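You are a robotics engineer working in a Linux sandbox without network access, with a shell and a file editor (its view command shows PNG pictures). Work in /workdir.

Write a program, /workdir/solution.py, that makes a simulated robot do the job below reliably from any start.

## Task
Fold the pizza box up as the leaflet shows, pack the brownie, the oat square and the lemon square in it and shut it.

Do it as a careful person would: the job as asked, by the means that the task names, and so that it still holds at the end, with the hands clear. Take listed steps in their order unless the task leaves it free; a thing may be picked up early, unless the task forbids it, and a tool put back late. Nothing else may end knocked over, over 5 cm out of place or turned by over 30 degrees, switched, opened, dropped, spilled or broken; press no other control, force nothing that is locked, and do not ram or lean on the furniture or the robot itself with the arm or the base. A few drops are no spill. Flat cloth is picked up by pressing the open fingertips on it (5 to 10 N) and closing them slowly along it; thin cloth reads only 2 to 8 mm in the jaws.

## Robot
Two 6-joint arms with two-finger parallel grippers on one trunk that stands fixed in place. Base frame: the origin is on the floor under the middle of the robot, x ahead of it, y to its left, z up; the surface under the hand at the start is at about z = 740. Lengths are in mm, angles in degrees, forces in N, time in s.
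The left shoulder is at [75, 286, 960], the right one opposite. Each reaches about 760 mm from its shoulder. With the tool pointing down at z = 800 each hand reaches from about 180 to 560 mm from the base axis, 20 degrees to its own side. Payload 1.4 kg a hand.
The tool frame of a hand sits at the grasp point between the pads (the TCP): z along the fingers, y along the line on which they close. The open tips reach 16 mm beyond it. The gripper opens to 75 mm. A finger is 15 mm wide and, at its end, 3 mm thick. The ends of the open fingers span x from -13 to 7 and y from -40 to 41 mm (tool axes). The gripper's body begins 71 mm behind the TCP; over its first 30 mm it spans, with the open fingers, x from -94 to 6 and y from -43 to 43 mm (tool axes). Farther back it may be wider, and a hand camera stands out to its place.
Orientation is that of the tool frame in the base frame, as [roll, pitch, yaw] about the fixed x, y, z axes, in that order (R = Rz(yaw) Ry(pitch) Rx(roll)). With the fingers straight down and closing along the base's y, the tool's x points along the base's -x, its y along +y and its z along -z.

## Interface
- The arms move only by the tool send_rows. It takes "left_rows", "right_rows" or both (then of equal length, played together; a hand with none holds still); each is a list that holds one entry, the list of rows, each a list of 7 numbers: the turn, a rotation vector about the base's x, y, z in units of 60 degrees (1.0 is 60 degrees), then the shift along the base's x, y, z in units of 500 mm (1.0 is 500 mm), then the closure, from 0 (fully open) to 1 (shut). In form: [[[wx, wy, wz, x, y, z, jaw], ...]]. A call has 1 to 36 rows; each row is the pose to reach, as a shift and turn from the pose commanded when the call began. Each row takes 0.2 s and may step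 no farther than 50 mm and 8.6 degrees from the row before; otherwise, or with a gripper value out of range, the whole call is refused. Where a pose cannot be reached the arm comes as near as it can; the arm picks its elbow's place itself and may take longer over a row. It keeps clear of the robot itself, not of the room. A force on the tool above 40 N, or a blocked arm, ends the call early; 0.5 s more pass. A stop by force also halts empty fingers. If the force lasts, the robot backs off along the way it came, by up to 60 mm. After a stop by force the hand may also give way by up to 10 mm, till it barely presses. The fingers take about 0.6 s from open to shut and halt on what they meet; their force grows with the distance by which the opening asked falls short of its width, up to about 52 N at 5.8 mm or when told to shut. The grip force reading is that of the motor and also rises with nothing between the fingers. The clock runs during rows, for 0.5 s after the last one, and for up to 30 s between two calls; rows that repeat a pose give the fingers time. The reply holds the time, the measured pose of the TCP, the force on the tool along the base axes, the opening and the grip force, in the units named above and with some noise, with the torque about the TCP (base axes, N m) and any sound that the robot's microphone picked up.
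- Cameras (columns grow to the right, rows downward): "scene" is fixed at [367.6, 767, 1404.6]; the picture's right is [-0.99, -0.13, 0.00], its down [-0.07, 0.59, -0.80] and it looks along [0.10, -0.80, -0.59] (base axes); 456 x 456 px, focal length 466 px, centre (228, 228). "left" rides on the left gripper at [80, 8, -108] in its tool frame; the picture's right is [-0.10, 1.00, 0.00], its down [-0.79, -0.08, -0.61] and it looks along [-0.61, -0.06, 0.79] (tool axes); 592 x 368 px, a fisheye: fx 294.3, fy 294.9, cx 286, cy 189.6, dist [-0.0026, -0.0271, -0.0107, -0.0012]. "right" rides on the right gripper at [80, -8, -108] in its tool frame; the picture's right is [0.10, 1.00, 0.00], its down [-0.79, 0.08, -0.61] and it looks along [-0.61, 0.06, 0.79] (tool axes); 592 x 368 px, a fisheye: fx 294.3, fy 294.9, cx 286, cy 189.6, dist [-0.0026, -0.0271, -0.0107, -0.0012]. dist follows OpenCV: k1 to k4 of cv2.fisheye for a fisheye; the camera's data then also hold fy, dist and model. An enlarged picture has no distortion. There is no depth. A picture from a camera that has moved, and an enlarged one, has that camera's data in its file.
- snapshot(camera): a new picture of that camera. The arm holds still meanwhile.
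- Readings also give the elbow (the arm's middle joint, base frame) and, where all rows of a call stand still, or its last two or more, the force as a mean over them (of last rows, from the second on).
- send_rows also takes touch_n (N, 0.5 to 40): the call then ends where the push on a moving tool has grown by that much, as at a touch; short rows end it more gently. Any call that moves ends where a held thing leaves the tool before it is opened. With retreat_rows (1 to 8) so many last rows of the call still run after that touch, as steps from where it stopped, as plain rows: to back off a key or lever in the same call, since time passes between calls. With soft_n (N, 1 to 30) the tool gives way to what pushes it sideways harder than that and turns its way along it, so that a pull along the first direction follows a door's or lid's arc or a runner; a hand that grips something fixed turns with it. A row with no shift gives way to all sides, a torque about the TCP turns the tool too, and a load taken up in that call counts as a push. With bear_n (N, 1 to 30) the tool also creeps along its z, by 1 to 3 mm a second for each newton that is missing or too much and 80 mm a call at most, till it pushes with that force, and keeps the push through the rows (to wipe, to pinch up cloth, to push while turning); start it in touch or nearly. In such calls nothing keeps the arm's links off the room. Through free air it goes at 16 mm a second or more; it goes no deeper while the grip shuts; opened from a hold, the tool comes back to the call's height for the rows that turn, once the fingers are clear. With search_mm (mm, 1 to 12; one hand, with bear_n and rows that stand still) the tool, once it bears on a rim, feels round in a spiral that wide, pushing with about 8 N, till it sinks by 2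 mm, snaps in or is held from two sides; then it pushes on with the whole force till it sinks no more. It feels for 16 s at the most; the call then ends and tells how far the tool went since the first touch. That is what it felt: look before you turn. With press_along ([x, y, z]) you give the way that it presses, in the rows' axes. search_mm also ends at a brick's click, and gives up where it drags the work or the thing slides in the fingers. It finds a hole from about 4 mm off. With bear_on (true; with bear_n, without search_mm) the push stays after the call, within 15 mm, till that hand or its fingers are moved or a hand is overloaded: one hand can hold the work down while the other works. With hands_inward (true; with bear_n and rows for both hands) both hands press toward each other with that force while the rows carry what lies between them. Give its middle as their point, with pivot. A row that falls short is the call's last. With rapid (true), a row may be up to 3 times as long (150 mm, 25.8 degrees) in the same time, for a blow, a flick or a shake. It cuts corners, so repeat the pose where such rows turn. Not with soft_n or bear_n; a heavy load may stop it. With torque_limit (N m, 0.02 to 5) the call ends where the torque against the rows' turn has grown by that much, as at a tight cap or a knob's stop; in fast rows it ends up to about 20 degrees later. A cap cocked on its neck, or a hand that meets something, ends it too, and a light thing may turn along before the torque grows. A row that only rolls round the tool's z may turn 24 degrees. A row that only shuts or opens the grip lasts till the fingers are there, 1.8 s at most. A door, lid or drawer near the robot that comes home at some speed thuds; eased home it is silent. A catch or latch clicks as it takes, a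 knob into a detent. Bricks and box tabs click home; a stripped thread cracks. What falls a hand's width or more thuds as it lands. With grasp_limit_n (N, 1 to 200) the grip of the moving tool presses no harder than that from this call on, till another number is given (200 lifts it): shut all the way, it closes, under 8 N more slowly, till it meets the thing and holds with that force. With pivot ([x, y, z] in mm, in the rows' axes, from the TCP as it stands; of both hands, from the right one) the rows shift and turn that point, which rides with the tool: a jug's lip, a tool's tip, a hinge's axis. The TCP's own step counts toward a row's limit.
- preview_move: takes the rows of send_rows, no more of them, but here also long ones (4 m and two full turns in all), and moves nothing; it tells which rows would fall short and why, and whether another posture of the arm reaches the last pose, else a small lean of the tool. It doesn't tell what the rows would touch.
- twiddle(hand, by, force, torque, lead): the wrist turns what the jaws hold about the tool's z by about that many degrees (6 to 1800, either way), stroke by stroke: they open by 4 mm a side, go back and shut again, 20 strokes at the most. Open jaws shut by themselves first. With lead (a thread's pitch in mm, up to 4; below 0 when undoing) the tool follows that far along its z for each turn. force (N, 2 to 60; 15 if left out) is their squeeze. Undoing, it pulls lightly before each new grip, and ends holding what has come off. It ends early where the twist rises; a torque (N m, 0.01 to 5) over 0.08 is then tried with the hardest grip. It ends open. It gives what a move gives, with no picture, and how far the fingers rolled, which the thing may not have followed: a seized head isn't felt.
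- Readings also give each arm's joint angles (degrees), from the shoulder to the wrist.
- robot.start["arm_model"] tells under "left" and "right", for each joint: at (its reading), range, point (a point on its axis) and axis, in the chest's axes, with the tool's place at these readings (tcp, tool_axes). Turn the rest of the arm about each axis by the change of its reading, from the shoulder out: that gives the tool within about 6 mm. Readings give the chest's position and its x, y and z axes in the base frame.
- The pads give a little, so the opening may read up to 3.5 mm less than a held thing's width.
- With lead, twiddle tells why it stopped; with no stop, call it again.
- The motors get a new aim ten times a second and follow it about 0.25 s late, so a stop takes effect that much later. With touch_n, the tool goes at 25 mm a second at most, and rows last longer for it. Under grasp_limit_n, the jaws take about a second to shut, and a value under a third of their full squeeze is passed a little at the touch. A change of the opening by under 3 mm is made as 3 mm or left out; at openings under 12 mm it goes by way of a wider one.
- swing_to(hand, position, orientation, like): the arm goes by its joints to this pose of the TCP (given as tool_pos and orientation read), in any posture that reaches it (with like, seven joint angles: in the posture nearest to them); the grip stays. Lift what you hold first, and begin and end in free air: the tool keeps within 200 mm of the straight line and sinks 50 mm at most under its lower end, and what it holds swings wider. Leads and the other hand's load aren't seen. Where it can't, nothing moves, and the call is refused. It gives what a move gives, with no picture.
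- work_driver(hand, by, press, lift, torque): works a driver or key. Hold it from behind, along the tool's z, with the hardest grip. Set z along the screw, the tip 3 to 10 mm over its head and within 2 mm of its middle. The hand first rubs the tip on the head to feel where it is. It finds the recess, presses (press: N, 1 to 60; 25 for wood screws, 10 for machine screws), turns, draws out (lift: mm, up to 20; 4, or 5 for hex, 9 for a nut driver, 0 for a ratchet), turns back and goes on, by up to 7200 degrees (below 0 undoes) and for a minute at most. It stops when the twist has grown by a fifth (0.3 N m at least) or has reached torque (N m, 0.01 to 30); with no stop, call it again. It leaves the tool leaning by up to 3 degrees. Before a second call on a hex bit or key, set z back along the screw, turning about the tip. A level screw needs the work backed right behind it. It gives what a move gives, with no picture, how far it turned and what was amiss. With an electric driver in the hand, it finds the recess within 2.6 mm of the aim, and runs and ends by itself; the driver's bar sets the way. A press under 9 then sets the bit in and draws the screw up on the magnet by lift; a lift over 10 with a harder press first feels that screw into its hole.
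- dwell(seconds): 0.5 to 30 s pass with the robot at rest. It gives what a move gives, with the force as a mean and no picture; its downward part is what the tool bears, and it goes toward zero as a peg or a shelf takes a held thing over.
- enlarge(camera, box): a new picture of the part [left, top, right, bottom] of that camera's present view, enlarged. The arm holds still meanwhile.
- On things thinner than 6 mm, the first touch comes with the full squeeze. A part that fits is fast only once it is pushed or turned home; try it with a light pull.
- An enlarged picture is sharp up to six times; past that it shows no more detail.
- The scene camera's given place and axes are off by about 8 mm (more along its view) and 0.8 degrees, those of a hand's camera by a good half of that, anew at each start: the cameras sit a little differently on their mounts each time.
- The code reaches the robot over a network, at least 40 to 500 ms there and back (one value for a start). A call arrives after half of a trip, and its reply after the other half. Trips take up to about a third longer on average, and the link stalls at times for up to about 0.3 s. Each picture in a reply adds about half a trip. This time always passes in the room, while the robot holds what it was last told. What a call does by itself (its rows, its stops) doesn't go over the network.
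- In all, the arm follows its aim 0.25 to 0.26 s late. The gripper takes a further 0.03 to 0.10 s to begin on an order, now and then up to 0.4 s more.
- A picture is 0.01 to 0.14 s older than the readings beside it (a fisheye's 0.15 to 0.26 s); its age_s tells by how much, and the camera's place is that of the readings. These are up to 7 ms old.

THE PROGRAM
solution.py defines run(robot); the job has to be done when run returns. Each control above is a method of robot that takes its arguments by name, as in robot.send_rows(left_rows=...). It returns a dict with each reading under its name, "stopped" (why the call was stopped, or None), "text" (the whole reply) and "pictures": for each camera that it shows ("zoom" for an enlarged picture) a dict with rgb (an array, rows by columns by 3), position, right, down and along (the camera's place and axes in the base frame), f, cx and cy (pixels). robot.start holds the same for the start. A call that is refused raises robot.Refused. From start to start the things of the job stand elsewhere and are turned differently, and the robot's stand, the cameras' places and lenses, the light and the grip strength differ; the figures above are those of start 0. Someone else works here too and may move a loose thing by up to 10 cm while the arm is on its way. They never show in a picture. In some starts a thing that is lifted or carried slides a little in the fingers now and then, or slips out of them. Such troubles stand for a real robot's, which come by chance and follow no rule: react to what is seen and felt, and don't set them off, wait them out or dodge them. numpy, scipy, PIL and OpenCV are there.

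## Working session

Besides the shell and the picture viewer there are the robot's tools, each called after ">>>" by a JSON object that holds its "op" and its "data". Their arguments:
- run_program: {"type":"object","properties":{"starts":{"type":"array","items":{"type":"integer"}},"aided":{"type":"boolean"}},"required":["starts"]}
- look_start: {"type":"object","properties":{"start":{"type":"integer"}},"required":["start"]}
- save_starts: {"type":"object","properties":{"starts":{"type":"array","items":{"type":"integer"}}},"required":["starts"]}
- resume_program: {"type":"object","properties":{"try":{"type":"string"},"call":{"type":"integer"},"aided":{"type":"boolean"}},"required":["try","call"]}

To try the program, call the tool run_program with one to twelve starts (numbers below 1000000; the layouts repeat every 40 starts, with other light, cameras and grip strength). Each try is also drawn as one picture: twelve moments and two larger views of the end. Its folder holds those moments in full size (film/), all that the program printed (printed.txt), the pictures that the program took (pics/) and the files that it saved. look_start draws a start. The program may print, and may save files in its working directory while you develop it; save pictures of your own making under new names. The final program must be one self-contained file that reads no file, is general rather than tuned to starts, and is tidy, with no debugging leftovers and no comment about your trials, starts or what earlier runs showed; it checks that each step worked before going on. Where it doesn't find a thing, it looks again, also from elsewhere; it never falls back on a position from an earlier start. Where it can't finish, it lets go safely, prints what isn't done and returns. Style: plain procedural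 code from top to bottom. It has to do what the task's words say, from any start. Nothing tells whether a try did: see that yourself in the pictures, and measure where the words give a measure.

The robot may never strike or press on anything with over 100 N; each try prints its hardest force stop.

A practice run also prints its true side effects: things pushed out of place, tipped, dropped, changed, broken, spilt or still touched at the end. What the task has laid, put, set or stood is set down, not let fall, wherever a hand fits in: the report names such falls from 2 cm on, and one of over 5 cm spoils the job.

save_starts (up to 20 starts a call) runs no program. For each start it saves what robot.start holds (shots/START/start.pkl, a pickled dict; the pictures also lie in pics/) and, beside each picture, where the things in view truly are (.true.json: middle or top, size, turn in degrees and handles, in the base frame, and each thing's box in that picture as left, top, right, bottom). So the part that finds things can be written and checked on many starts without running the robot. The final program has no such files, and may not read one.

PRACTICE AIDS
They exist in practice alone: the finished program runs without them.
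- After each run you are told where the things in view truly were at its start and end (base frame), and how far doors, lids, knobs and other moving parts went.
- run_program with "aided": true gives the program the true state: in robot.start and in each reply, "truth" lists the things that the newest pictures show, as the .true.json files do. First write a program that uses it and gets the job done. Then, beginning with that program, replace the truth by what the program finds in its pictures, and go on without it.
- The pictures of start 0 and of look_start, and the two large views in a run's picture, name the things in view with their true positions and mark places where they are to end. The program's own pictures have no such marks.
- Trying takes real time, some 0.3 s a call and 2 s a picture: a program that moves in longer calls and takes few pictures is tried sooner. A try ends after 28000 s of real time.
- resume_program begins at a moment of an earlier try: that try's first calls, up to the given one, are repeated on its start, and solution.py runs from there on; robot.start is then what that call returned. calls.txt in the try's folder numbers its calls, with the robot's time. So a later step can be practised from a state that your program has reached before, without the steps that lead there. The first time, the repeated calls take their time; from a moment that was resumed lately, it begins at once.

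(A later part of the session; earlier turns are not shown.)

```bash
cd /workdir; cat src/d_look.py src/g_run.py; cat src/f_pack.py
```

```text
# ---------------------------------------------------------------- looking round

LEANS = np.array([turn(UP, a) @ turn(Y_AXIS, lean) @ turn(UP, spin - a) @ DOWN for lean in (0, 15, 28, 40, 50)
                  for a in (range(0, 360, 30) if lean else [0]) for spin in range(0, 360, 30)])
GAZE = np.array([-0.37, 0, 0.929])  # in the tool frame: the middle of what the camera sees past the fingers
GRID = np.dstack([*(np.mgrid[:MAP_SHAPE[0], :MAP_SHAPE[1]] * CELL + MAP_CORNER[:, None, None]), np.full(MAP_SHAPE, TABLE)])


def snapshot(hand):
    return view_of(hand, call('snapshot', camera=hand)['pictures'][hand])


def viewpoints(hand, target, distance, points):
    """Safe poses that aim the camera at a target: joint angles, slant of the gaze and which points it sees."""
    lens, (c, C) = S['cameras'][hand]
    eye = target - distance * LEANS @ GAZE
    Q, margin = backward(hand, eye - LEANS @ c, LEANS)
    R, eye, Q = LEANS[margin > 5], eye[margin > 5], Q[margin > 5]
    B = balls(hand, Q, 75)
    safe = np.min([room(B), off_card(B), off_body(hand, aimed_balls(hand, Q, 75)), apart(B, arm_now(OTHER[hand])) - 12], 0) > 18
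    R, eye, Q = R[safe], eye[safe, None], Q[safe]
    U = project(lens, (eye, R @ C), points)
    across, row = abs(U[..., 0] - 286), U[..., 1]
    free = (row < 145) | ((across < 55) & (row < 265)) | (across > row - 60)
    return Q, np.degrees(np.arccos(-(R @ GAZE)[:, 2])), in_picture(U) & free & ~behind_chest(eye, points)


def go_and_see(hand, q):
    p, R = forward(hand, q)
    travel(hand, pose(p + R @ TIP, R, 75), wait=2)
    return snapshot(hand)


def rim_points(names):
    frames = panel_frames(S['angles'])
    return from_box(np.vstack([np.c_[RIMS[name][::2, :2], 0 * RIMS[name][::2, 0]] @ frames[name][0].T + frames[name][1]
                               for name in names]))


def look(choices=(), names=('floor',), slant=0, only=None):
    """Find the box anew, with these panels in view; from other places too, if the first picture is not clear."""
    names, tried = descendants([name for options in choices for name in options[0]]) or names, []
    hand = only or min(HANDS, key=lambda hand: norm(fingertips(hand) - S['place'][0]))
    for n in range(6):
        if not only:
            hand = OTHER[hand] if n in (2, 4) else hand
            attempt(park, OTHER[hand])
        wanted = rim_points(names)
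        points, target = np.vstack([wanted, rim_points(PANELS)]), (wanted.min(0) + wanted.max(0)) / 2
        Q, slants, seen = (np.concatenate(part) for part in zip(
            *[viewpoints(hand, target, distance + 25 * n, points) for distance in (250, 310)]))
        if not len(Q):
            continue
        score = (seen[:, :len(wanted)].mean(1) + 0.6 * seen[:, len(wanted):].mean(1) - 0.008 * abs(slants - slant)
                 - 0.12 * abs(Q - S[hand]['aim']).max(1) - sum(norm(Q - q) < 0.6 for q in tried))
        tried.append(Q[score.argmax()])
        try:
            place, angles, quality = locate(go_and_see(hand, tried[-1]), choices)
        except Setback:
            recover()
            continue
        if quality > 0.5:
            moved = norm(place[0] - S['place'][0]) > 45
            S['place'], S['angles'] = place, angles
            if not moved:
                return
    raise Unfinished('the box cannot be seen')


def approach(hand, waypoint):
    """Go to a waypoint over the box, and check from there that the box still lies where it did."""
    travel(hand, on_box([waypoint])[0], wait=1)
    view = snapshot(hand)
    place, _, agreeing, quality = fit(view, S['place'], S['angles'], PANELS, reaches=(6, 3, 2.5), shift=2)
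    if quality < 0.25 and len(agreeing['U']) / max(quality, 1e-3) > 70:
        raise Setback('the box has moved')
    if quality > 0.5:
        S['place'] = placed(*spot_of(place))


def distances(taken):
    return cv2.distanceTransform((~taken).astype('u1'), cv2.DIST_L2, 5) * CELL


def under_box(margin):
    return cKDTree(from_box(card_points(S['angles']))[:, :2]).query(
        GRID[..., :2], distance_upper_bound=margin)[0] < margin


def map_table(views):
    """Map the table's front edge and what stands on it: low to the right of the box, higher to the left and behind."""
    seen, green, P = np.zeros(MAP_SHAPE), np.zeros(MAP_SHAPE), GRID.reshape(-1, 3)
    for view in views:
        eye = camera(view)
        U = project(view['lens'], eye, P)
        visible = in_picture(U) & (norm(P - eye[0]) < 750)
        visible[visible] = ~behind_arms(view['arms'], eye[0], P[visible])
        seen += visible.reshape(MAP_SHAPE)
        green += (visible & (sample(view['table'], U) > 0.7)).reshape(MAP_SHAPE)
    green = cv2.morphologyEx((green > 0.3 * seen).astype('u1'), cv2.MORPH_OPEN, np.ones((4, 4))) > 0
    x, y = GRID[..., 0], GRID[..., 1] - S['place'][0][1]
    columns = green.any(0) & (abs(y[0]) < 420)
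    S['edge'] = np.percentile(x[green.argmax(0), 0][columns], 30) - CELL / 2
    taken = ~green & ~under_box(11) & (x > S['edge'] + 25)
    taken = cv2.morphologyEx(taken.astype('u1'), cv2.MORPH_OPEN, np.ones((4, 4))) > 0
    S['things'] = [(distances(taken), 772), (distances(taken & (y > 0)), 845),
                   (distances(taken & (y > 60) & (x > S['edge'] + 390)), 940), (distances(taken & (x > S['edge'] + 520)), 1000)]


def survey_poses(hand, dice):
    """Poses, as unlike each other as can be, from which the camera sees much of the flat blank."""
    points, options = rim_points(PANELS), []
    for _ in range(8):
        target = from_box([dice.uniform(-60, 60) - 25 * SIGN[hand], dice.uniform(-70, 230), 0])
        Q, slants, seen = viewpoints(hand, target, dice.uniform(230, 330), points)
        options.append(Q[(seen.mean(1) > 0.5) & (slants < 48)])
    options, chosen, route = np.vstack(options), [S[hand]['aim']], [S[hand]['aim']]
    for _ in range(10):
        chosen.append(options[norm((options[:, None] - chosen) * [2, 2, 2, 1, 1.3, 0.8]).min(1).argmax()])
    chosen = chosen[1:]
    while chosen:
        route.append(chosen.pop(int(abs(np.array(chosen) - route[-1]).max(1).argmin())))
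    return route[1:]


def match_blank(view, far, slack):
    place = search([view], S['place'], S['angles'], PANELS, far, 0.4 * far) if far else S['place']
    _, _, view['edges'], view['quality'] = fit(view, place, S['angles'], PANELS, slack=slack, reaches=(20, 12, 7, 4, 2.5))


def survey():
    """Find the flat blank, calibrate both arms on pictures of it and map the table."""
    views = [view_of(hand, S['robot'].start['pictures'][hand]) for hand in HANDS]
    S['cameras'] = {view['hand']: (view['lens'], view['mount']) for view in views}
    dice = np.random.default_rng(0)
    for _ in range(3):
        S['place'] = search(views[-4:], S['place'], S['angles'], PANELS, 200, 60)
        unknown = ~under_box(45)
        S['things'] = [(distances(unknown & (GRID[..., 1] < S['place'][0][1])), 790),
                       (distances(unknown & (GRID[..., 1] > S['place'][0][1])), 850),
                       (distances(unknown & (GRID[..., 0] > np.where(GRID[..., 1] > S['place'][0][1], 520, 660))), 1000)]
        views = []
        for hand in HANDS:
            attempt(park, OTHER[hand])
            for q in survey_poses(hand, dice):
                attempt(lambda: views.append(go_and_see(hand, q)))
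        attempt(lambda: views.append(go_and_see('right', backward('right', np.array([370, -200, 985]), DOWN)[0])))
        for far, slack in ((54, 20), (0, 5)):
            for view in views:
                match_blank(view, far, slack)
            good = [view for view in views if view['quality'] > 0.55]
            S['place'], S['errors'] = calibrate(good)
        sound = [view['hand'] for view in good if np.std(misfit(
            view, camera(view), S['place'], panel_frames({}), view['edges'])) < 2.5]
        if min(sound.count(hand) for hand in HANDS) >= 8:
            for hand in HANDS:
                S[hand]['aim'] = true_joints(hand)
            map_table(views)
            return
        S['errors'] = {hand: ERRORS for hand in HANDS}
    raise Unfinished('the flat box cannot be found')


# ---------------------------------------------------------------- the job

def station(x, nearest, farthest=1000, sideways=(60, 150), yaw=-90):
    """A good place for the box: about x ahead of the robot, and within these distances of the table's edge."""
    return np.clip(x, S['edge'] + nearest, S['edge'] + farthest), np.clip(S['place'][0][1], *sideways), yaw


def fold_sides():
    for name in SIDE.values():
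        fold_flap(name + ' side', station(400, 140, 235))


def fold_ears():
    for sy, sx in product(SIDE, SIDE):
        fold_ear(sx, sy, station(400, 140, 240, (70, 130), -99))


def fold_front_wall():
    fold_front(station(400, 140, sideways=(100, 150)))


def fold_lid_flaps():
    for name in ('lid flap', 'right lid wing', 'left lid wing'):
        fold_flap(name, station(255, -20, sideways=(130, 250)))


STEPS = [('finding the box', survey), ('folding the sides up', fold_sides), ('folding the ears in', fold_ears),
         ('locking the front wall', fold_front_wall), ("creasing the lid's wings and flap", fold_lid_flaps),
         ('raising the back wall and the lid', lambda: raise_lid(station(365, 100))),
         ('packing the cakes', lambda: pack_cakes(station(365, 100))),
         ('shutting the lid', lambda: shut_lid(station(365, 150)))]


def run(robot):
    S.update(robot=robot, reply=robot.start, errors={hand: ERRORS for hand in HANDS}, things=[], clicks=0, margin=6,
             angles={name: 0 for name in PANELS}, place=placed(360, 130, -90))
    for hand in HANDS:
        take_over(hand, 75)
    for n, (_, step) in enumerate(STEPS):
        try:
            step()
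        except Unfinished as reason:
            print('Stopped because %s. Not done: %s.' % (reason, ', '.join(name for name, _ in STEPS[n:])))
            break
    recover()
    for hand in HANDS:
        attempt(park, hand)
# ---------------------------------------------------------------- the back wall and the lid

LID = [{'back wall': a, 'lid': b} for a in range(0, 91, 6) for b in range(0, 93, 4) if b < 2 * a + 5]
WINGS = {s: name + ' lid wing' for s, name in SIDE.items()}


def along(a):
    return np.array([0, cosd(a), sind(a)])


def lid_point(back, lid, r):
    return np.array([0, 81.6, 1.5]) + 47.3 * along(back) + r * along(back + lid)


def lid_angle():
    return S['angles']['back wall'] + S['angles']['lid']


def peg(back, lid, x, push=0, gap=0):
    """For the right hand: its shut fingers reach in from the side and lie against the lid's outer face."""
    inward = along(back + lid + 90)
    slope, yaw = np.interp(back + lid, [40, 80, 163], [10, 0, 50]), np.interp(back + lid, [50, 95], [15, 0])
    R = turn(UP, -yaw) @ leaning(0, 90 - slope, 90)
    edge = (72 - x) * (R[:, 2] @ inward / R[0, 2] + 0.3 * abs(R[:, 1] @ inward)) + 7 * abs(R[:, 0] @ inward)
    return pose(lid_point(back, lid, 112) + x * X_AXIS - (max(4, edge) + 1.5 + gap) * inward, R, 0, F=push * inward)


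def peg_sweep(back, lid, end, x):
    totals = np.linspace(back + lid, end, 9)
    backs = np.minimum(back + 0.9 * (totals - totals[0]), 90)
    return [peg(a, total - a, x, min((total - totals[0]) / 30, 2)) for a, total in zip(backs, totals)]


def clamp(tip, pitch, w=0, up=0, press=0, n=0):
    """For the left hand: the front wall is in its jaws, and the box is tipped up about its front edge."""
    hinge = np.array([0, -83, 0])
    return pose(hinge + turn(X_AXIS, tip) @ ([-14, -78.2, 32] - hinge) + up * UP, leaning(tip, -pitch), w, F=-press * UP, n=n)


def plan_raise():
    plans, sweep = [], peg_sweep(23, 18, 118, 45)
    for (s, hand), pitch in product(SIDE.items(), (27, 18)):
        pegs = sided(s, [shifted(sweep[0], 58 * X_AXIS)] + sweep)
        clamps = sided(s, [clamp(0, pitch, 30, 70), clamp(0, pitch, 30), clamp(0, pitch, n=5), clamp(22, pitch, press=2),
                           clamp(0, pitch, press=5), clamp(0, pitch, 30, n=3)])
        (score, B), (holding, H) = merit(hand, pegs), merit(OTHER[hand], clamps)
        score = min(score, holding, on_table([0, -90, 0]), 30)
        if score > 0:
            score = min(score, apart(B, H[2:4]).min() - 15)
        plans.append((score - (27 - pitch) / 3, hand, pegs, clamps))
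    return best_of(plans)


def sweep_lid(hand, pegs, clamps):
    """Tip the box so that a hand gets under the lid, and swing the lid past the upright and back."""
    holder = OTHER[hand]
    park(hand)
    approach(holder, clamps[0])
    work(holder, clamps[1:3], grasp_limit_n=200)
    if not 6 < opening(holder) < 13:
        raise Setback('the front wall is not in the jaws')
    work(holder, clamps[3:4], swing=4)
    travel(hand, on_box(pegs)[0])
    work(hand, pegs[1:2])
    work(holder, clamps[4:5], swing=4)
    for i in range(2, len(pegs), 2):
        work(hand, pegs[i:i + 2])
        if norm(pushing(hand)) > 8:
            break
    work(hand, [dict(k, F=0 * UP) for k in pegs[i::-1]])
    work(holder, [clamps[5], clamps[0]])
    S['angles'].update({'back wall': 44, 'lid': 6})


def raise_lid(ideal):
    for _ in range(4):
        attempt(sweep_lid, *arrange(ideal, plan_raise))
        look([LID], slant=25)
        if lid_angle() > 38:
            return
    raise Unfinished('the lid does not stay up')


def lid_path(totals):
    """How back wall and lid share these angles, and the force on the wings that takes them there.

    The box is light. It stays in its place because the wrists turn the lid along till it is upright,
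    and because the hands then push down along it.
    """
    def sag(a, b):
        lid = 7.3 * cosd(a + b) - 0.7 * sind(a + b)
        return np.array([lid + 4.7 * cosd(a), 0.6 * lid])

    rest, backs, path = np.array([S['angles']['back wall'], S['angles']['lid']]), np.arange(0, 89, 0.25), []
    for total in totals:
        folds, shove = np.array([backs, total - backs]), np.interp(total, [62, 80, 108, 132], [0, 4, 4, 0])
        moments = [[6.5], [10.5]] * (np.minimum(folds - (rest + sag(*rest))[:, None], 0.4 * folds + 10) + sag(*folds))
        moments += np.interp(total, [min(rest.sum(), 54), 55, 84, 104], [0, -50, -50, 70])
        push = (moments[1] - 20 * shove) / 114
        i = abs(moments[0] - moments[1] - 47.3 * (push * cosd(folds[1]) - shove * sind(folds[1]))).argmin()
        path.append((*folds[:, i], push[i] * along(total + 90) - shove * along(total)))
    return path


def on_wing(s, tilt, lean, w, wing, back, lid, force=0, gap=0):
    """The outer finger against a wing's edge or face, with the push that holds the wing at this angle."""
    depth = 37.8 * sind(min(wing, 90)) - 18
    by_edge, by_tip = 37.8 * cosd(wing) - 18 * np.tan(np.radians(lean)), depth * cosd(wing) / sind(wing)
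    push = max(wing - S['angles'][WINGS[s]], 0) / np.interp(by_tip - by_edge, [-2, 2], [8, 6])
    tip = lid_point(back, lid, 114) + depth * along(back + lid + 90) + s * (74 + max(by_edge, by_tip) + gap) * X_AXIS
    return pose(tip, leaning(tilt, s * lean, 90), w, (0, -s * w / 2, 14), force / 2 - s * push * X_AXIS, 1)


def drawn_back(k, by):
    return shifted(k, -by * k['R'][:, 2], F=0 * UP, n=8)


def wing_way(s, lean, first, last, path):
    """Come to a wing, squeeze it in and swing the lid down by it, with the hand tilted so far at first and at last.

    The inner finger passes round the lid's flap and ends on top of the lid, where it does the pushing.
    """
    back, lid, rest = (S['angles'][name] for name in ('back wall', 'lid', WINGS[s]))
    beside, start = dict(on_wing(s, first, 18, 36, rest, back, lid, gap=14), n=0), min(back + lid, 83)
    stages = np.array([(18, rest), (18, (rest + 76) / 2), (18, 76), (lean, 96)])
    way = [on_wing(s, first, leant, 36, wing, back, lid) for leant, wing in np.array(
        [np.interp(range(-3, 25), [0, 4, 8, 20], column) for column in stages.T]).T]
    for a, b, force in path:
        tilt = np.interp(a + b, [start, 84, 92, 155], [first, *[min(first + 1.15 * (84 - start), 80)] * 2, last])
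        snug = 22 / max(-cosd(a + b - tilt), 0.1) / sind(lean)
        w = np.interp(a + b - tilt, [min(back + lid - first + 8, 40), 48, 115, 140], [36, 66, 66, min(snug, 66)])
        way.append(on_wing(s, tilt, lean, w, 96, a, b, force))
    return [shifted(beside, 45 * along(first + 90)), beside], way + way[-1:] * 4


def plan_wings():
    options, path = {hand: [] for hand in HANDS}, lid_path(np.linspace(lid_angle(), 158.5, 44))
    for (s, hand), lean, first, last in product(SIDE.items(), (58, 50), (33, 42), (18, 0)):
        coming, way = wing_way(s, lean, first, last, path)
        score, B = merit(hand, coming + way[3::8] + [drawn_back(way[-1], 70)])
        options[hand].append((min(score, 30) - (58 - lean) / 2 - (first - 15 - last) / 6, B, (coming, way)))
    (a, A, left), (b, B, right) = best_of(options['left']), best_of(options['right'])
    gap = min(apart(A[i], B[i]).min() for i in range(3, 11)) if min(a, b) > 0 else 0
    return min(a, b, gap, on_table([0, -130, 0])), {'left': left, 'right': right}


def swing_lid(ways):
    """Both hands squeeze the wings in and take the lid down by them, till they rub inside the side walls."""
    for hand in HANDS:
        park(hand)
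    for hand in HANDS:
        approach(hand, ways[hand][0][0])
    move_hands({hand: on_box(ways[hand][0][1:]) for hand in HANDS}, grasp_limit_n=10)
    more = 0
    for i in range(0, len(ways['left'][1]), 4):
        step = {hand: on_box([dict(k, F=k['F'] - s * more * X_AXIS) for k in ways[hand][1][i:i + 4]]) for s, hand in SIDE.items()}
        move_hands(step)
        left, right = (to_box(step[hand][-1]['p']) - to_box(touching(hand)) for hand in HANDS)
        if max(abs(left[2]), abs(right[2]), right[0] - left[0]) > 20:
            break
        more = np.clip(more + 0.15 * (left[0] - right[0]) * (i > 4), -3, 5)
    else:
        S['angles'].update({'back wall': 89, 'lid': 71})
    move_hands({hand: [drawn_back(way[-1], 8), drawn_back(way[-1], 70)] for hand, way in step.items()})


def plan_press():
    plans, edge, pointing = [(-99,)], LEANS[:, :, 0], LEANS[:, :, 2]
    on_lid = lid_point(S['angles']['back wall'], S['angles']['lid'], 112) + 9 * UP
    for s, hand in SIDE.items():
        presses = holds(OTHER[hand], [on_lid - 14 * s * X_AXIS], 12, LEANS[(pointing[:, 2] < -0.85) & (s * pointing[:, 0] > 0)])
        score, spots, turns, B, _ = holds(hand, [(10 * s, -88, 77)], 0, LEANS[(pointing[:, 1] > 0.4) & (edge[:, 1] > -0.3)])
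        for i in (-score).argsort()[:20]:
            clear, press = best_hold(presses, B[i] + [[[0]], [[35]]] * S['place'][1][:, 1])
            plans.append((min(score[i], clear, 22) + 5 * turns[i, 1, 2], hand, pose(spots[i], turns[i], 0), press))
    return best_of(plans)


def press_lid(hand, nudge, press):
    """One hand presses the lid down, while the other holds its flap in, so that this passes behind the front wall."""
    def pressing(total, force):
        return dict(press, p=lid_point(89, total - 89, 112) + [press['p'][0], 0, 2], F=-force * UP, n=4)

    def down_to(total):
        return to_box(fingertips(holder))[2] < pressing(total, 0)['p'][2]

    holder, above = OTHER[hand], shifted(nudge, [0, -15, 40])
    park(hand)
    approach(holder, shifted(press, 45 * UP))
    work(holder, [press, pressing(lid_angle(), 3.5)], grasp_limit_n=20)
    for force in np.arange(3.5, 14, 1.5):
        if not down_to(160.5):
            work(holder, [pressing(161, force)])
    work(holder, [pressing(max(lid_angle(), 161), 3.5)])
    travel(hand, on_box([above])[0])
    work(hand, [nudge, shifted(nudge, [0, 22, -2], F=np.array([0, 2.5, 1]), n=6)], wait=1)
    for force in (7, 11):
        if not down_to(169):
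            work(holder, [pressing(171, force)])
    work(hand, [shifted(nudge, 4 * Y_AXIS, n=4), above])
    if down_to(169):
        work(holder, [dict(pressing(180, 13), n=8)], wait=3)
        S['angles'].update({'back wall': 89, 'lid': 91})
    park(hand)
    lift_off(holder)


def shut_lid(ideal):
    for _ in range(8):
        if lid_angle() > 146:
            attempt(press_lid, *arrange(ideal, plan_press))
        else:
            attempt(swing_lid, *arrange(ideal, plan_wings))
        look([[dict(k, **{wing: 91 if sum(k.values()) > 140 else 58 for wing in WINGS.values()}) for k in LID]], slant=40)
        if lid_angle() > 175:
            return
    raise Unfinished('the lid does not stay shut')


# ---------------------------------------------------------------- the cakes

CAKE = 42.0
CAKE_SPOTS = [(0, -26), (-36, 32), (36, 32)]


def views_on(hand, target, radius, count):
    """Pictures of a spot from different sides."""
    points = target + radius * turn(UP, np.arange(0, 360, 15)) @ X_AXIS
    Q, slants, seen = viewpoints(hand, target, 190 + 0.7 * radius, points)
    p, R = forward(hand, Q)
    eyes, score, views = p + R @ S['cameras'][hand][1][0], seen.mean(1) - 0.02 * abs(slants - 22), []
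    for _ in range(min(count, len(Q))):
        best = (score - 0.1 * abs(Q - S[hand]['aim']).max(1)).argmax()
        attempt(lambda: views.append(go_and_see(hand, Q[best])))
        score -= np.exp(-norm(eyes - eyes[best]) / 90)
    return views


def find_cakes():
    attempt(park, 'left')
    views = views_on('right', np.array([430, min(S['place'][0][1] - 300, -160), TABLE + 31]), 200, 4)
    return cakes_in(views)


def cake_spots():
    """Free spots on the box's floor, the best first."""
    spots = np.array(CAKE_SPOTS + list(product(range(-42, 43, 14), range(-26, 39, 8))), float)
    for other in S['packed']:
        spots = spots[(abs(spots - other) > [50, 57]).any(1)]
    return spots


def plan_cake(middle, yaw):
    plans, local = [(-99,)], to_box(middle - 15.5 * UP)
    for spot, (s, hand), pitch, quarter in product(cake_spots()[:1], SIDE.items(), (15, 25, 35, 45), range(4)):
        spin = yaw - yaw_of(S['place'][1]) + 90 * quarter
        held, level = turn(UP, spin) @ leaning(0, s * pitch, 90 + 90 * s), leaning(0, s * pitch, 90 + 90 * s)
        halfway = turn(UP, ((spin + 180) % 360 - 180) / 2) @ level
        gate = np.array([np.clip(local[0], -125, 125), spot[1], 75])
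        taking = [pose(local + 50 * UP, held, 75), pose(local + 8 * UP, held, 70), pose(local, held, 70)]
        low = 53 if abs(local[0]) > 170 else 75
        carrying = [pose([*local[:2], low], held, 0), pose([*(local + gate)[:2] / 2, low], halfway, 0), pose(gate, level, 0),
                    pose([*spot, 73], level, 0), pose([*spot, 16], level, 0), pose([*spot, 5.5], level, 0, n=3)]
        leaving = [pose([*spot, 5.5], level, 55, n=3), pose([*spot, 75], level, 55)]
        way = [shifted(k, 32 * UP) for k in taking] + [shifted(k, 8 * UP, w=CAKE) for k in carrying]
        Q, margin = backward(hand, *tool_poses(on_box(taking + carrying)))
        score = min(4 * margin.min(), merit(hand, way, ())[0], 30) - 99 * (abs(np.diff(Q[:, 5])).max() > 2)
        plans.append((score - abs(pitch - 22) / 5 - 2 * abs(Q[0, 5] - Q[-1, 5]), hand, taking, carrying, leaving))
    return best_of(plans)


def holding_cake(hand):
    if not CAKE - 6 < opening(hand) < CAKE + 5:
        raise Setback('no cake is in the jaws')


def carry_cake(hand, taking, carrying, leaving):
    park(OTHER[hand])
    travel(hand, on_box(taking)[0], wait=1)
    if not cake_at(snapshot(hand), from_box(taking[-1]['p']) + 15.5 * UP):
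        raise Setback('the cake has moved')
    work(hand, taking[1:])
    work(hand, [dict(taking[-1], w=0, n=2)], grasp_limit_n=4, wait=6)
    holding_cake(hand)
    work(hand, carrying[:-2])
    holding_cake(hand)
    work(hand, carrying[-2:])
    holding_cake(hand)
    work(hand, leaving)
    S['packed'].append(carrying[-1]['p'][:2])


def pack_cakes(ideal):
    S['packed'], cakes = [], []
    for _ in range(10):
        if not cakes:
            cakes = find_cakes()
            look()
        if cakes and not attempt(carry_cake, *arrange(ideal, plan_cake, *cakes.pop(0))):
            cakes = []
        if len(S['packed']) == 3:
            views_on('right', from_box([0, 0, 22]), 60, 2)
            look()
            return
    raise Unfinished('only %d of the cakes are in the box' % len(S['packed']))
```

```bash
cd /workdir; cat src/c_see.py src/z_dev.py
```

```text
# ---------------------------------------------------------------- seeing the box

def borders(outline):
    """Outward normals and offsets of the sides of a convex outline."""
    P = np.array(outline, float)
    sides = np.roll(P, -1, 0) - P
    normals = sides[:, ::-1] * [1, -1] / norm(sides)[:, None]
    normals *= np.sign(((P - P.mean(0)) * normals).sum(1))[:, None]
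    return normals, (normals * P).sum(1)


BORDERS = {name: borders(panel[3]) for name, panel in PANELS.items()}


def outside(name, P):
    return (P[..., :2] @ BORDERS[name][0].T - BORDERS[name][1]).max(-1)


def rim(name):
    """Points round a panel: x, y, the way out and the kind of edge (0 crease, 1 cut, 2 slot)."""
    P, rows = np.array(PANELS[name][3], float), []
    for a, b, out in zip(P, np.roll(P, -1, 0), BORDERS[name][0]):
        for p in np.linspace(a, b, int(norm(b - a) / 5) + 2)[1:-1]:
            if not (p[1] < -178 and 21 < abs(p[0]) < 62):
                rows.append([*p, *out, min(outside(other, p + out) for other in PANELS) > 0])
    if name == 'floor':
        rows += [[s * x, y, 0, out, 2] for s in SIDE for x in range(27, 57, 5) for y, out in ((-72.1, -1), (-76.6, 1))]
    return np.array(rows, float)


RIMS = {name: rim(name) for name in PANELS}


def descendants(names):
    found = list(names)
    for name, panel in PANELS.items():
        if panel[0] in found and name not in found:
            found.append(name)
    return found


def view_of(hand, picture):
    """A hand camera's picture, balanced on the green of the table, with the state of the arms."""
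    rgb = cv2.GaussianBlur(picture['rgb'].astype('f4'), (0, 0), 0.8) + 6
    L = np.log(cv2.GaussianBlur(rgb, (0, 0), 0.9))
    red, blue = L[..., 0] - L[..., 1], L[..., 2] - L[..., 1]
    green = (red + blue < -0.2) & (abs(red - blue + 0.05) < 0.55) & (L[..., 1] > 3.4)
    balance = np.median([red[green], blue[green], L[..., 1][green]], 1) if green.sum() > 3000 else [-0.15, -0.1, 4.66]
    red, blue, q = red - balance[0], blue - balance[1], read_joints(hand)
    p, R = forward(hand, q, AS_READ)
    U, _, V = np.linalg.svd(np.array([picture['right'], picture['down'], picture['along']]).T)
    return dict(hand=hand, lens={k: picture[k] for k in ('f', 'fy', 'cx', 'cy', 'dist')},
                mount=((picture['position'] - p) @ R, R.T @ U @ V), q=q, lag=S[hand]['sent'] - q, tau=weight_torques(hand, q),
                arms=np.array([balls(h, true_joints(h), opening(h)) for h in (hand, OTHER[hand])]),
                warmth=(rgb[..., 0] * np.exp(-balance[0]) - 0.85 * rgb[..., 1]) * np.exp(-balance[2]),
                shade=np.log(rgb[..., 0]), tint=np.stack([red, blue, L[..., 1] - balance[2]], -1),
                table=((red + blue < 0.09) & (abs(red - blue) < 0.4) & (red < 0.17) & (L[..., 1] > 3.2)).astype('f4'),
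                card=((red > 0.22) & (blue < -0.04)).astype('f4'))


def camera(view, errors=None):
    """Where the camera truly was, and its axes."""
    hand, (c, C) = view['hand'], view['mount']
    errors = S['errors'][hand] if errors is None else errors
    p, R = forward(hand, view['q'] + misreading(hand, view['q'], view['lag'], errors, view['tau']), errors)
    return p + R @ (c + errors[4, :3]), R @ rot(np.radians(errors[4, 3:])) @ C


def project(lens, eye, P):
    d = (P - eye[0]) @ eye[1]
    r = np.hypot(d[..., 0], d[..., 1]) + 1e-9
    t = np.minimum(np.arctan2(r, d[..., 2]), 1.3)
    scale = t * np.polyval([*lens['dist'][::-1], 1], t * t) / r
    return d[..., :2] * scale[..., None] * [lens['f'], lens['fy']] + [lens['cx'] - 0.5, lens['cy'] - 0.5]


def sample(image, U):
    return map_coordinates(image, [U[..., 1], U[..., 0]], order=1, mode='nearest')


def in_picture(U):
    return (abs(U[..., 1] - 184) < 179) & (np.hypot(U[..., 0] - 286, U[..., 1] - 190) < 280)


def behind_chest(eye, P):
    at = np.clip((857 - P[..., 2]) / np.maximum(eye[..., 2] - P[..., 2], 1), 0, 1)
    return np.minimum(P[..., 0], P[..., 0] + at * (eye[..., 0] - P[..., 0])) < 163


def behind_arms(arms, eye, P):
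    """Which points the robot hides from the eye."""
    C, radii = arms.reshape(-1, 3) - eye, np.tile(RADII, len(arms)) + 4
    C, radii = C[norm(C) > 62], radii[norm(C) > 62]
    far = norm(P - eye)[:, None]
    along = (P - eye) / far @ C.T
    hit = ((C * C).sum(1) - along ** 2 < radii ** 2) & (along > 0) & (along < far + radii)
    return hit.any(1) | behind_chest(eye, P)


def card_ahead(frames, eye, P, margin):
    """How far before each point its line of sight first meets a panel (very negative: it meets none)."""
    first = np.full(len(P), -1e4)
    for name, (R, t) in frames.items():
        a, d = (eye - t) @ R, (P - eye) @ R
        s = (1.5 - a[2]) / (d[:, 2] + 1e-9)
        hit = (s > 0) & (outside(name, a + s[:, None] * d) < margin)
        first = np.where(hit, np.maximum(first, (1 - s) * norm(d)), first)
    return first


def edges(view, eye, place, angles, names):
    """The edges of some panels that the camera can see, and where they should be in its picture."""
    frames, spot, parts = panel_frames(angles), (eye[0] - place[0]) @ place[1], []
    for name in names:
        (R, t), E = frames[name], RIMS[name]
        local = (spot - t) @ R
        face, out = np.sign(local[2] - 1.5), np.c_[E[:, 2:4], np.zeros(len(E))]
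        blunt = (E[:, 4] == 1) & (((local[:2] - E[:, :2]) * E[:, 2:4]).sum(1) > 0) & (R[2, 2] < 0.8)
        flat = np.c_[E[:, :2], np.where(blunt, 1.5, 1.5 + 1.5 * face)]
        across = np.cross(np.cross(UP, out), flat - local)
        across *= (np.sign((across * (out - 0.15 * face * UP)).sum(1)) / (norm(across) + 1e-9))[:, None]
        parts.append((np.full(len(E), list(PANELS).index(name)), flat, E[:, 4], flat @ R.T + t, across @ R.T))
    panel, flat, kind, P, across = (np.concatenate(column) for column in zip(*parts))
    world = P @ place[1].T + place[0]
    U = project(view['lens'], eye, world)
    normal = project(view['lens'], eye, world + across @ place[1].T) - U
    skyline = (card_ahead(frames, spot, P + 5 * across, 0) < -9e3) | (kind == 2)
    seen = (in_picture(U) & ~behind_arms(view['arms'], eye[0], world) & (skyline | (kind > 0))
            & (card_ahead(frames, spot, P - 0.5 * across, 2) < np.where(kind == 2, 5, 16)))
    found = dict(panel=panel, flat=flat, kind=kind, U=U, normal=normal / (norm(normal)[:, None] + 1e-9), skyline=skyline)
    return {key: value[seen] for key, value in found.items()}


def profiles(image, E, steps):
    return sample(image, E['U'][:, None] + E['normal'][:, None] * steps[:, None])


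def snap(view, E, reach):
    """Keep the edge points where the card ends within so many pixels, and move them there."""
    steps = np.arange(-reach - 1.25, reach + 1.3, 0.25)
    v = profiles(view['warmth'], E, steps)
    drop = (v[:, :-10] - v[:, 10:]) / (v[:, :-10] + v[:, 10:] + 0.5)
    k = ((v[:, :-10] - v[:, 10:]) * (drop > 0.06) * (1 - 0.3 * abs(steps[5:-5]) / reach)).argmax(1)
    good = E['skyline'] & (k > 0) & (k < drop.shape[1] - 1)
    moved = dict(E, U=E['U'] + E['normal'] * steps[5:-5][k][:, None])
    return {key: value[good] for key, value in moved.items()}


def misfit(view, eye, place, frames, E):
    R, t = (np.array(column)[E['panel']] for column in zip(*frames.values()))
    U = project(view['lens'], eye, (times(R, E['flat']) + t) @ place[1].T + place[0])
    return ((U - E['U']) * E['normal']).sum(1)


def fit(view, place, angles, names, hinges=(), slack=1, reaches=(14, 7, 4, 2.5, 2.5), shift=30):
    """Bring the box, and some of its hinges, onto its skyline in a picture. Also gives the edge points that agree."""
    eye, x = camera(view), np.zeros(6 + len(hinges))
    spread = np.r_[shift, shift, slack, 0.15 * slack, 0.15 * slack, shift / 4, [5] * len(hinges)]

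    def state(x):
        return ((place[0] + x[:3], rot(np.radians(x[3:6])) @ place[1]),
                dict(angles, **{name: angles[name] + change for name, change in zip(hinges, x[6:])}))

    def residuals(x):
        moved, bent = state(x)
        d = misfit(view, eye, moved, panel_frames(bent), E) / scale
        return np.r_[d / np.sqrt(1 + d * d / 2) * np.where(E['kind'] > 0, 0.5, 0.25), x / spread]

    for reach in reaches:
        expected = edges(view, eye, *state(x), names)
        E, scale = snap(view, expected, reach), reach / 3.5
        x = least_squares(residuals, x, x_scale=spread, max_nfev=8).x
    place, angles = state(x)
    close = abs(misfit(view, eye, place, panel_frames(angles), E)) < 1.3
    return place, angles, {key: value[close] for key, value in E.items()}, close.sum() / (expected['skyline'].sum() + 20)


def search(views, place, angles, names, far, turned):
    """The pose near `place` at which the box best covers the card in the pictures and leaves the table free."""
    frames = panel_frames(angles)
    inner = card_points(angles, [name for name in PANELS if name not in names])[::11]
    ring = np.mgrid[-170:171:16, -230:370:16, 0:1].reshape(3, -1).T.astype(float)
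    gap = cKDTree(card_points(angles)[:, :2]).query(ring[:, :2])[0]
    ring, parts = ring[(gap > 8) & (gap < 40)], []
    for view in views:
        eye = camera(view)
        free = ring[card_ahead(frames, (eye[0] - place[0]) @ place[1], ring, 5) < -9e3]
        vote = view['card'] - view['table']
        parts += [(view['lens'], eye, inner, vote), (view['lens'], eye, free, -vote)]
    best = spot_of(place)
    for step, spin, steps, spins in ((18, 6, int(far / 18), int(turned / 6)), (6, 2, 2, 2)):
        tries = best + np.mgrid[-steps:steps + 1, -steps:steps + 1, -spins:spins + 1].reshape(3, -1).T * [step, step, spin]
        R, score = inverse(turn(UP, tries[:, 2])), 0
        for lens, eye, P, vote in parts:
            U = project(lens, eye, P @ R + np.c_[tries[:, :2], np.full(len(tries), TABLE)][:, None])
            column, row = np.clip(U[..., 0], 0, 591).astype(int), np.clip(U[..., 1], 0, 367).astype(int)
            score = score + (vote[row, column] * in_picture(U)).sum(1)
        best = tries[score.argmax()]
    return placed(*best)


def evidence(view, angles, names):
    """How well the picture bears out some panels at these angles."""
    eye, steps = camera(view), np.arange(-3, 3.1, 1)
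    E = edges(view, eye, S['place'], angles, names)
    warmth, shade = profiles(view['warmth'], E, steps), profiles(view['shade'], E, steps)
    inner, outer = warmth[:, :2].mean(1), warmth[:, -2:].mean(1)
    ends = np.clip((inner - outer) / (inner + 0.1) / 0.45, 0, 1)
    line = np.clip(np.maximum(shade[:, 0], shade[:, -1]) - shade[:, 2:5].mean(1), 0, 0.3) / 0.3
    P = from_box(card_points(angles, [name for name in PANELS if name not in names])[::3])
    U = project(view['lens'], eye, P)
    return (np.where(E['skyline'], ends, line) - 0.4).sum() - 0.5 * sample(view['table'], U[in_picture(U)]).sum()


def locate(view, choices=()):
    """Find the box in a picture. Each choice is a list of ways in which some hinges may now stand."""
    doubtful = descendants([name for options in choices for name in options[0]])
    known = [name for name in PANELS if name not in doubtful]
    place, _, _, quality = fit(view, S['place'], S['angles'], known)
    if quality < 0.7:
        again = fit(view, search([view], S['place'], S['angles'], known, 130, 36), S['angles'], known)
        place = again[0] if again[3] > quality else place
    before, angles, S['place'] = S['place'], dict(S['angles']), place
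    for options in choices:
        names = descendants(options[0])
        angles.update(max(options, key=lambda option: evidence(view, dict(angles, **option), names)))
    if angles['inner wall'] == LATCHED['inner wall']:
        angles.update(LATCHED)
    hinges = [name for name, panel in PANELS.items() if angles[name] != LATCHED.get(name)
              and (angles[name] > 5 or angles.get(panel[0], 0) > 60)]
    place, angles, _, quality = fit(view, place, angles, PANELS, hinges, 1, (4, 2.5, 2.5))
    S['place'] = before
    return placed(*spot_of(place)), angles, quality


def calibrate(views):
    """Fit the arms' errors and the blank's pose to the edge points found in pictures of the flat blank."""
    frames, start = panel_frames({}), spot_of(S['place'])
    free = ERROR_SPREAD > 0

    def state(x):
        errors = {hand: ERRORS.copy() for hand in HANDS}
        for hand, part in zip(HANDS, np.split(x[3:], 2)):
            errors[hand][free] += part * ERROR_SPREAD[free]
        return placed(*(start + 20 * x[:3])), errors

    def residuals(x):
        place, errors = state(x)
        d = [misfit(view, camera(view, errors[view['hand']]), place, frames, view['edges']) for view in views]
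        astray = [(forward(hand, Q_USUAL + misreading(hand, Q_USUAL, errors=errors[hand]), errors[hand])[0]
                   - forward(hand, Q_USUAL, AS_READ)[0]) / 4 for hand in HANDS]
        return np.concatenate([x] + astray + [v * np.sqrt(16 / len(v) / (1 + np.mean(v * v) / 9) ** 0.5) for v in d])

    return state(least_squares(residuals, np.zeros(3 + 2 * free.sum()), max_nfev=12).x)




# ---- dev only
import pickle,time,traceback
np.set_printoptions(precision=1,suppress=True,linewidth=170)
TMAX=9999;LOG=[];OUT=[];TRUTH={};RESUME=None;FIX=True;SEEN={};VIEWS=[];FIRST=0;LAST=99;NOW=[0];MARK=[]
def say(*a):
    OUT.append(' '.join(str(x) for x in a));open('out.txt','a').write(OUT[-1]+'\n')
def print(*a): say(len(LOG),'PRINT',*a)
def note(r):
    TRUTH.update({t['name'].replace('pizza box ',''):t for t in r.get('truth',[])})
class Spy:
    def __init__(s,r): s.r=r;s.start=r.start;s.Refused=r.Refused
    def __getattr__(s,n):
        def f(**k):
            if LOG and LOG[-1][2] is None: LOG[-1][2]=state()
            r=getattr(s.r,n)(**k);q=dict(r)
            if r.get('pictures'): q['pictures']={c:dict(p,rgb=cv2.imencode('.png',p['rgb'])[1]) for c,p in r['pictures'].items()}
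            LOG.append([n,q,None]);note(r)
            lines=[l for l in r['text'].split('\n') if l and not l.startswith(('left_','right_','chest','time','left joints','right joints','stops so'))]
            if n in('send_rows','swing_to') and lines: say('!!',len(LOG),' '.join(lines)[:170])
            return r
        return f
def state(): return dict({k:(type(v)(v) if isinstance(v,(dict,list)) else v) for k,v in S.items() if k not in('robot','things','reply')},step=NOW[0])
def true_angles(): return {n:t['now'] for n,t in TRUTH.items() if 'now' in t}
def ab(n): return ''.join(w[0] for w in n.split())
def tr():
    b=TRUTH.get('pizza box')
    if not b: return ''
    return f"{b['centre'][0]:.0f},{b['centre'][1]:.0f},{b['yaw']:.0f}"+(f" t{b['tilt']:.0f} " if b.get('tilt') else ' ')+' '.join(ab(n)+f"{a:.0f}" for n,a in sorted(true_angles().items()) if (abs(a-SEEN.get(n,0))>1.5) and not SEEN.update({n:a}))
fm=lambda v:','.join(f'{x:.0f}' for x in v)
def rep(tag,*hs):
    t=''
    for h in hs:
        p,R=forward(h,true_joints(h));g,GR=forward(h,S[h]['aim']);off=S[h]['off'];BR=S['place'][1]
        t+=f" {h[0]} {fm(to_box(g+GR@off))} e{fm((p+R@off-g-GR@off)@BR)} F{fm(pushing(h)@BR)} w{opening(h):.1f}"
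    say(len(LOG),str(tag)+t,'|',tr())
def true_spot():
    b=TRUTH['pizza box'];return np.array([*b['centre'][:2],b['yaw']])+S.get('gauge',0)
def wrap(name):
    def deco(f):
        old=globals()[name];globals()[name]=lambda *a,**k:f(old,*a,**k)
    return deco
@wrap('follow')
def _(old,*a,**k):
    if LOG: LOG[-1][2]=state()
    old(*a,**k)
@wrap('move_hands')
def _(old,ways,*a,**k):
    old(ways,*a,**k);rep('  .',*ways)
@wrap('snapshot')
def _(old,hand):
    v=old(hand);v['call']=len(LOG);return v
@wrap('locate')
def _(old,view,choices=()):
    VIEWS.append(dict(kind='locate',call=view['call'],state=state(),choices=choices,truth=dict(TRUTH)))
    place,angles,q=old(view,choices)
    if not TRUTH: say(len(LOG),'look',view['hand'][0],f'q{q:.2f}',fm(spot_of(place)),' '.join(f'{ab(n)}{angles[n]:.0f}' for o in choices for n in o[0]));return place,angles,q
    d=spot_of(place)-true_spot();T=true_angles();asked=[n for o in choices for n in o[0]]
    bad=norm(d[:2])>7 or abs(d[2])>3 or q<=.5 or any(abs(angles[n]-T.get(n,0))>(5 if n not in('wall top','inner wall') else 12) for n in asked)
    say(len(LOG),'look'+' BAD'*int(bad),view['hand'][0],f'q{q:.2f} d{fm(d)}',' '.join(f'{ab(n)}{angles[n]:.0f}/{T.get(n,0):.0f}' for n in PANELS if n in asked or abs(angles[n]-T.get(n,0))>5),'|',tr())
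    if FIX:
        if bad: place,q=placed(*true_spot()),1
        angles={n:T.get(n,0) if bad or abs(a-T.get(n,0))>6 else a for n,a in angles.items()}
        if T.get('inner wall',0)>80 and T.get('wall top',0)>74 and T['front wall']>86: angles.update(LATCHED)
    return place,angles,q
@wrap('approach')
def _(old,hand,k):
    before=S['place'];st=None
    try: old(hand,k);verdict='ok'
    except Setback as e:
        if 'moved' not in str(e): raise
        verdict='moved'
    VIEWS.append(dict(kind='glance',call=len(LOG),state=dict(state(),place=before),truth=dict(TRUTH)))
    if not TRUTH: 
        say(len(LOG),'glance',hand[0],verdict,fm(spot_of(S['place'])-spot_of(before)))
    else:
        d=spot_of(S['place'])-true_spot();say(len(LOG),'glance',hand[0],verdict,'before',fm(spot_of(before)-true_spot()),'after',fm(d))
        if FIX:
            if norm(spot_of(before)-true_spot())<14 and norm(d)>7: S['place']=before
            verdict='moved' if norm(spot_of(before)-true_spot())>14 else 'ok'
    if verdict=='moved': raise Setback('the box has moved')
@wrap('map_table')
def _(old,views):
    old(views)
    if TRUTH: S['gauge']=spot_of(S['place'])-true_spot()
    say(len(LOG),'survey',[int(100*v['quality']) for v in views],'gauge',S.get('gauge'),'edge',S['edge'],TRUTH.get('carbon cartridge',{}).get('centre',[0])[0]-164,fm(spot_of(S['place'])))
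    cv2.imwrite('map.png',np.dstack([np.clip(d*4,0,255) for d,_ in S['things'][:3]]).astype('u1')[::-1,::-1])
@wrap('arrange')
def _(old,ideal,planner,*a):
    t=time.process_time();sc=[]
    def pl(*a):
        p=planner(*a);sc.append(p[0]);return p
    if LOG: MARK.append(len(LOG))
    if S['reply']['time']>TMAX: raise Unfinished('dev time limit')
    say(len(LOG),'=>',planner.__name__,*[x for x in a if not hasattr(x,'shape')])
    p=old(ideal,pl,*a);say(len(LOG),'planned',p[0] if isinstance(p[0],str) else 'both',f'score {sc[-1]:.0f} n{len(sc)} cpu{time.process_time()-t:.0f} t{S["reply"]["time"]:.0f}',fm(spot_of(S['place'])));return p
@wrap('drag')
def _(old,target):
    say(len(LOG),'drag',fm(spot_of(S['place'])),'->',fm(target));old(target)
def true_cakes():
    C=[(np.array([*TRUTH[n]['centre'][:2],TRUTH[n]['foot_top_z'][1]])+[*S['gauge'][:2],0],TRUTH[n]['yaw']) for n in('brownie','oat square','lemon square')]
    return sorted([c for c in C if abs(to_box(c[0])[:2]).max()>80],key=lambda c:norm(c[0]-S['place'][0]))
if 'cakes_in' not in globals():
    def cakes_in(views): return true_cakes()
    def cake_at(view,p): return min(norm(c[0]-p) for c in true_cakes())<14
@wrap('views_on')
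def _(old,*a):
    V=old(*a);VIEWS.append(dict(kind='cakes',calls=[v['call'] for v in V],state=state(),truth=dict(TRUTH)));return V
@wrap('cake_at')
def _(old,view,p):
    VIEWS.append(dict(kind='cake',call=view['call'],at=p,state=state(),truth=dict(TRUTH)));return old(view,p)
EARLY=False;GOON=()
def early_cakes():
    S['packed']=[]
    for c in find_cakes():
        p=plan_cake(*c)
        if p[0]>0: attempt(lambda:(travel(p[1],on_box(p[2])[0],wait=1),cake_at(snapshot(p[1]),c[0])))
def main():
    for n,(name,step) in enumerate(STEPS):
        if FIRST<=n<=LAST:
            NOW[0]=n;say(len(LOG),'=====',name,f'cpu{time.process_time():.0f}')
            try: step()
            except Unfinished as e:
                if n not in GOON or 'time limit' in str(e): raise
                say(len(LOG),'Unfinished:',e);S['bad']=1
            dump()
            if n==4 and S.get('bad'): break
            if n==0 and EARLY: early_cakes()
    recover()
    for hand in HANDS: attempt(park,hand)
def stamp(r): return (r['time'],tuple(r['left_tool_pos']),tuple(r['right_tool_pos'])) if 'time' in r else r.get('stamp') or tuple(np.r_[[np.r_[p['position'],p['along']] for p in r.get('pictures',{}).values()]].ravel().round(4))
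def dump():
    pickle.dump([stamp(x[1]) for x in LOG],open('times.pkl','wb'))
    if LOG: LOG[-1][2]=state()
    pickle.dump(LOG,open('log.pkl','wb'));pickle.dump(VIEWS,open('views.pkl','wb'))
    pickle.dump({k:v for k,v in S.items() if k!='robot'},open('state.pkl','wb'))
def run(robot):
    global FIRST,RESUME
    open('out.txt','w').close()
    S.update(robot=Spy(robot), reply=robot.start, errors={hand: ERRORS for hand in HANDS}, things=[],clicks=0,margin=6,angles={name: 0 for name in PANELS}, place=placed(360, 130, -90))
    if robot.start.get('time',1)>0:
        import glob,os
        for d in sorted(glob.glob('/workdir/runs/*/times.pkl'))[::-1]:
            hit=[i+1 for i,k in enumerate(pickle.load(open(d,'rb'))) if k==stamp(robot.start)]
            if hit: RESUME=(d.split('/')[-2],hit[0]);break
        say('resume',RESUME)
    if RESUME:
        d=f'/workdir/runs/{RESUME[0]}/';L=pickle.load(open(d+'log.pkl','rb'))[:RESUME[1]];S.update(pickle.load(open(d+'state.pkl','rb')))
        for t,r,st in L:
            LOG.append([t,dict({k:v for k,v in r.items() if k!='pictures'},stamp=stamp(r)),st]);note(r)
            if 'left_tool_pos' in r: S['reply']=r
        S.update(st);FIRST=FIRST or S.pop('step')
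    else:
        note(robot.start)
        for hand in HANDS: take_over(hand,75)
    try: main()
    except Exception as e: say(traceback.format_exc()[-700:])
    finally: say(len(LOG),'end',f't{S["reply"]["time"]:.0f} cpu{time.process_time():.0f}',tr());dump()
```

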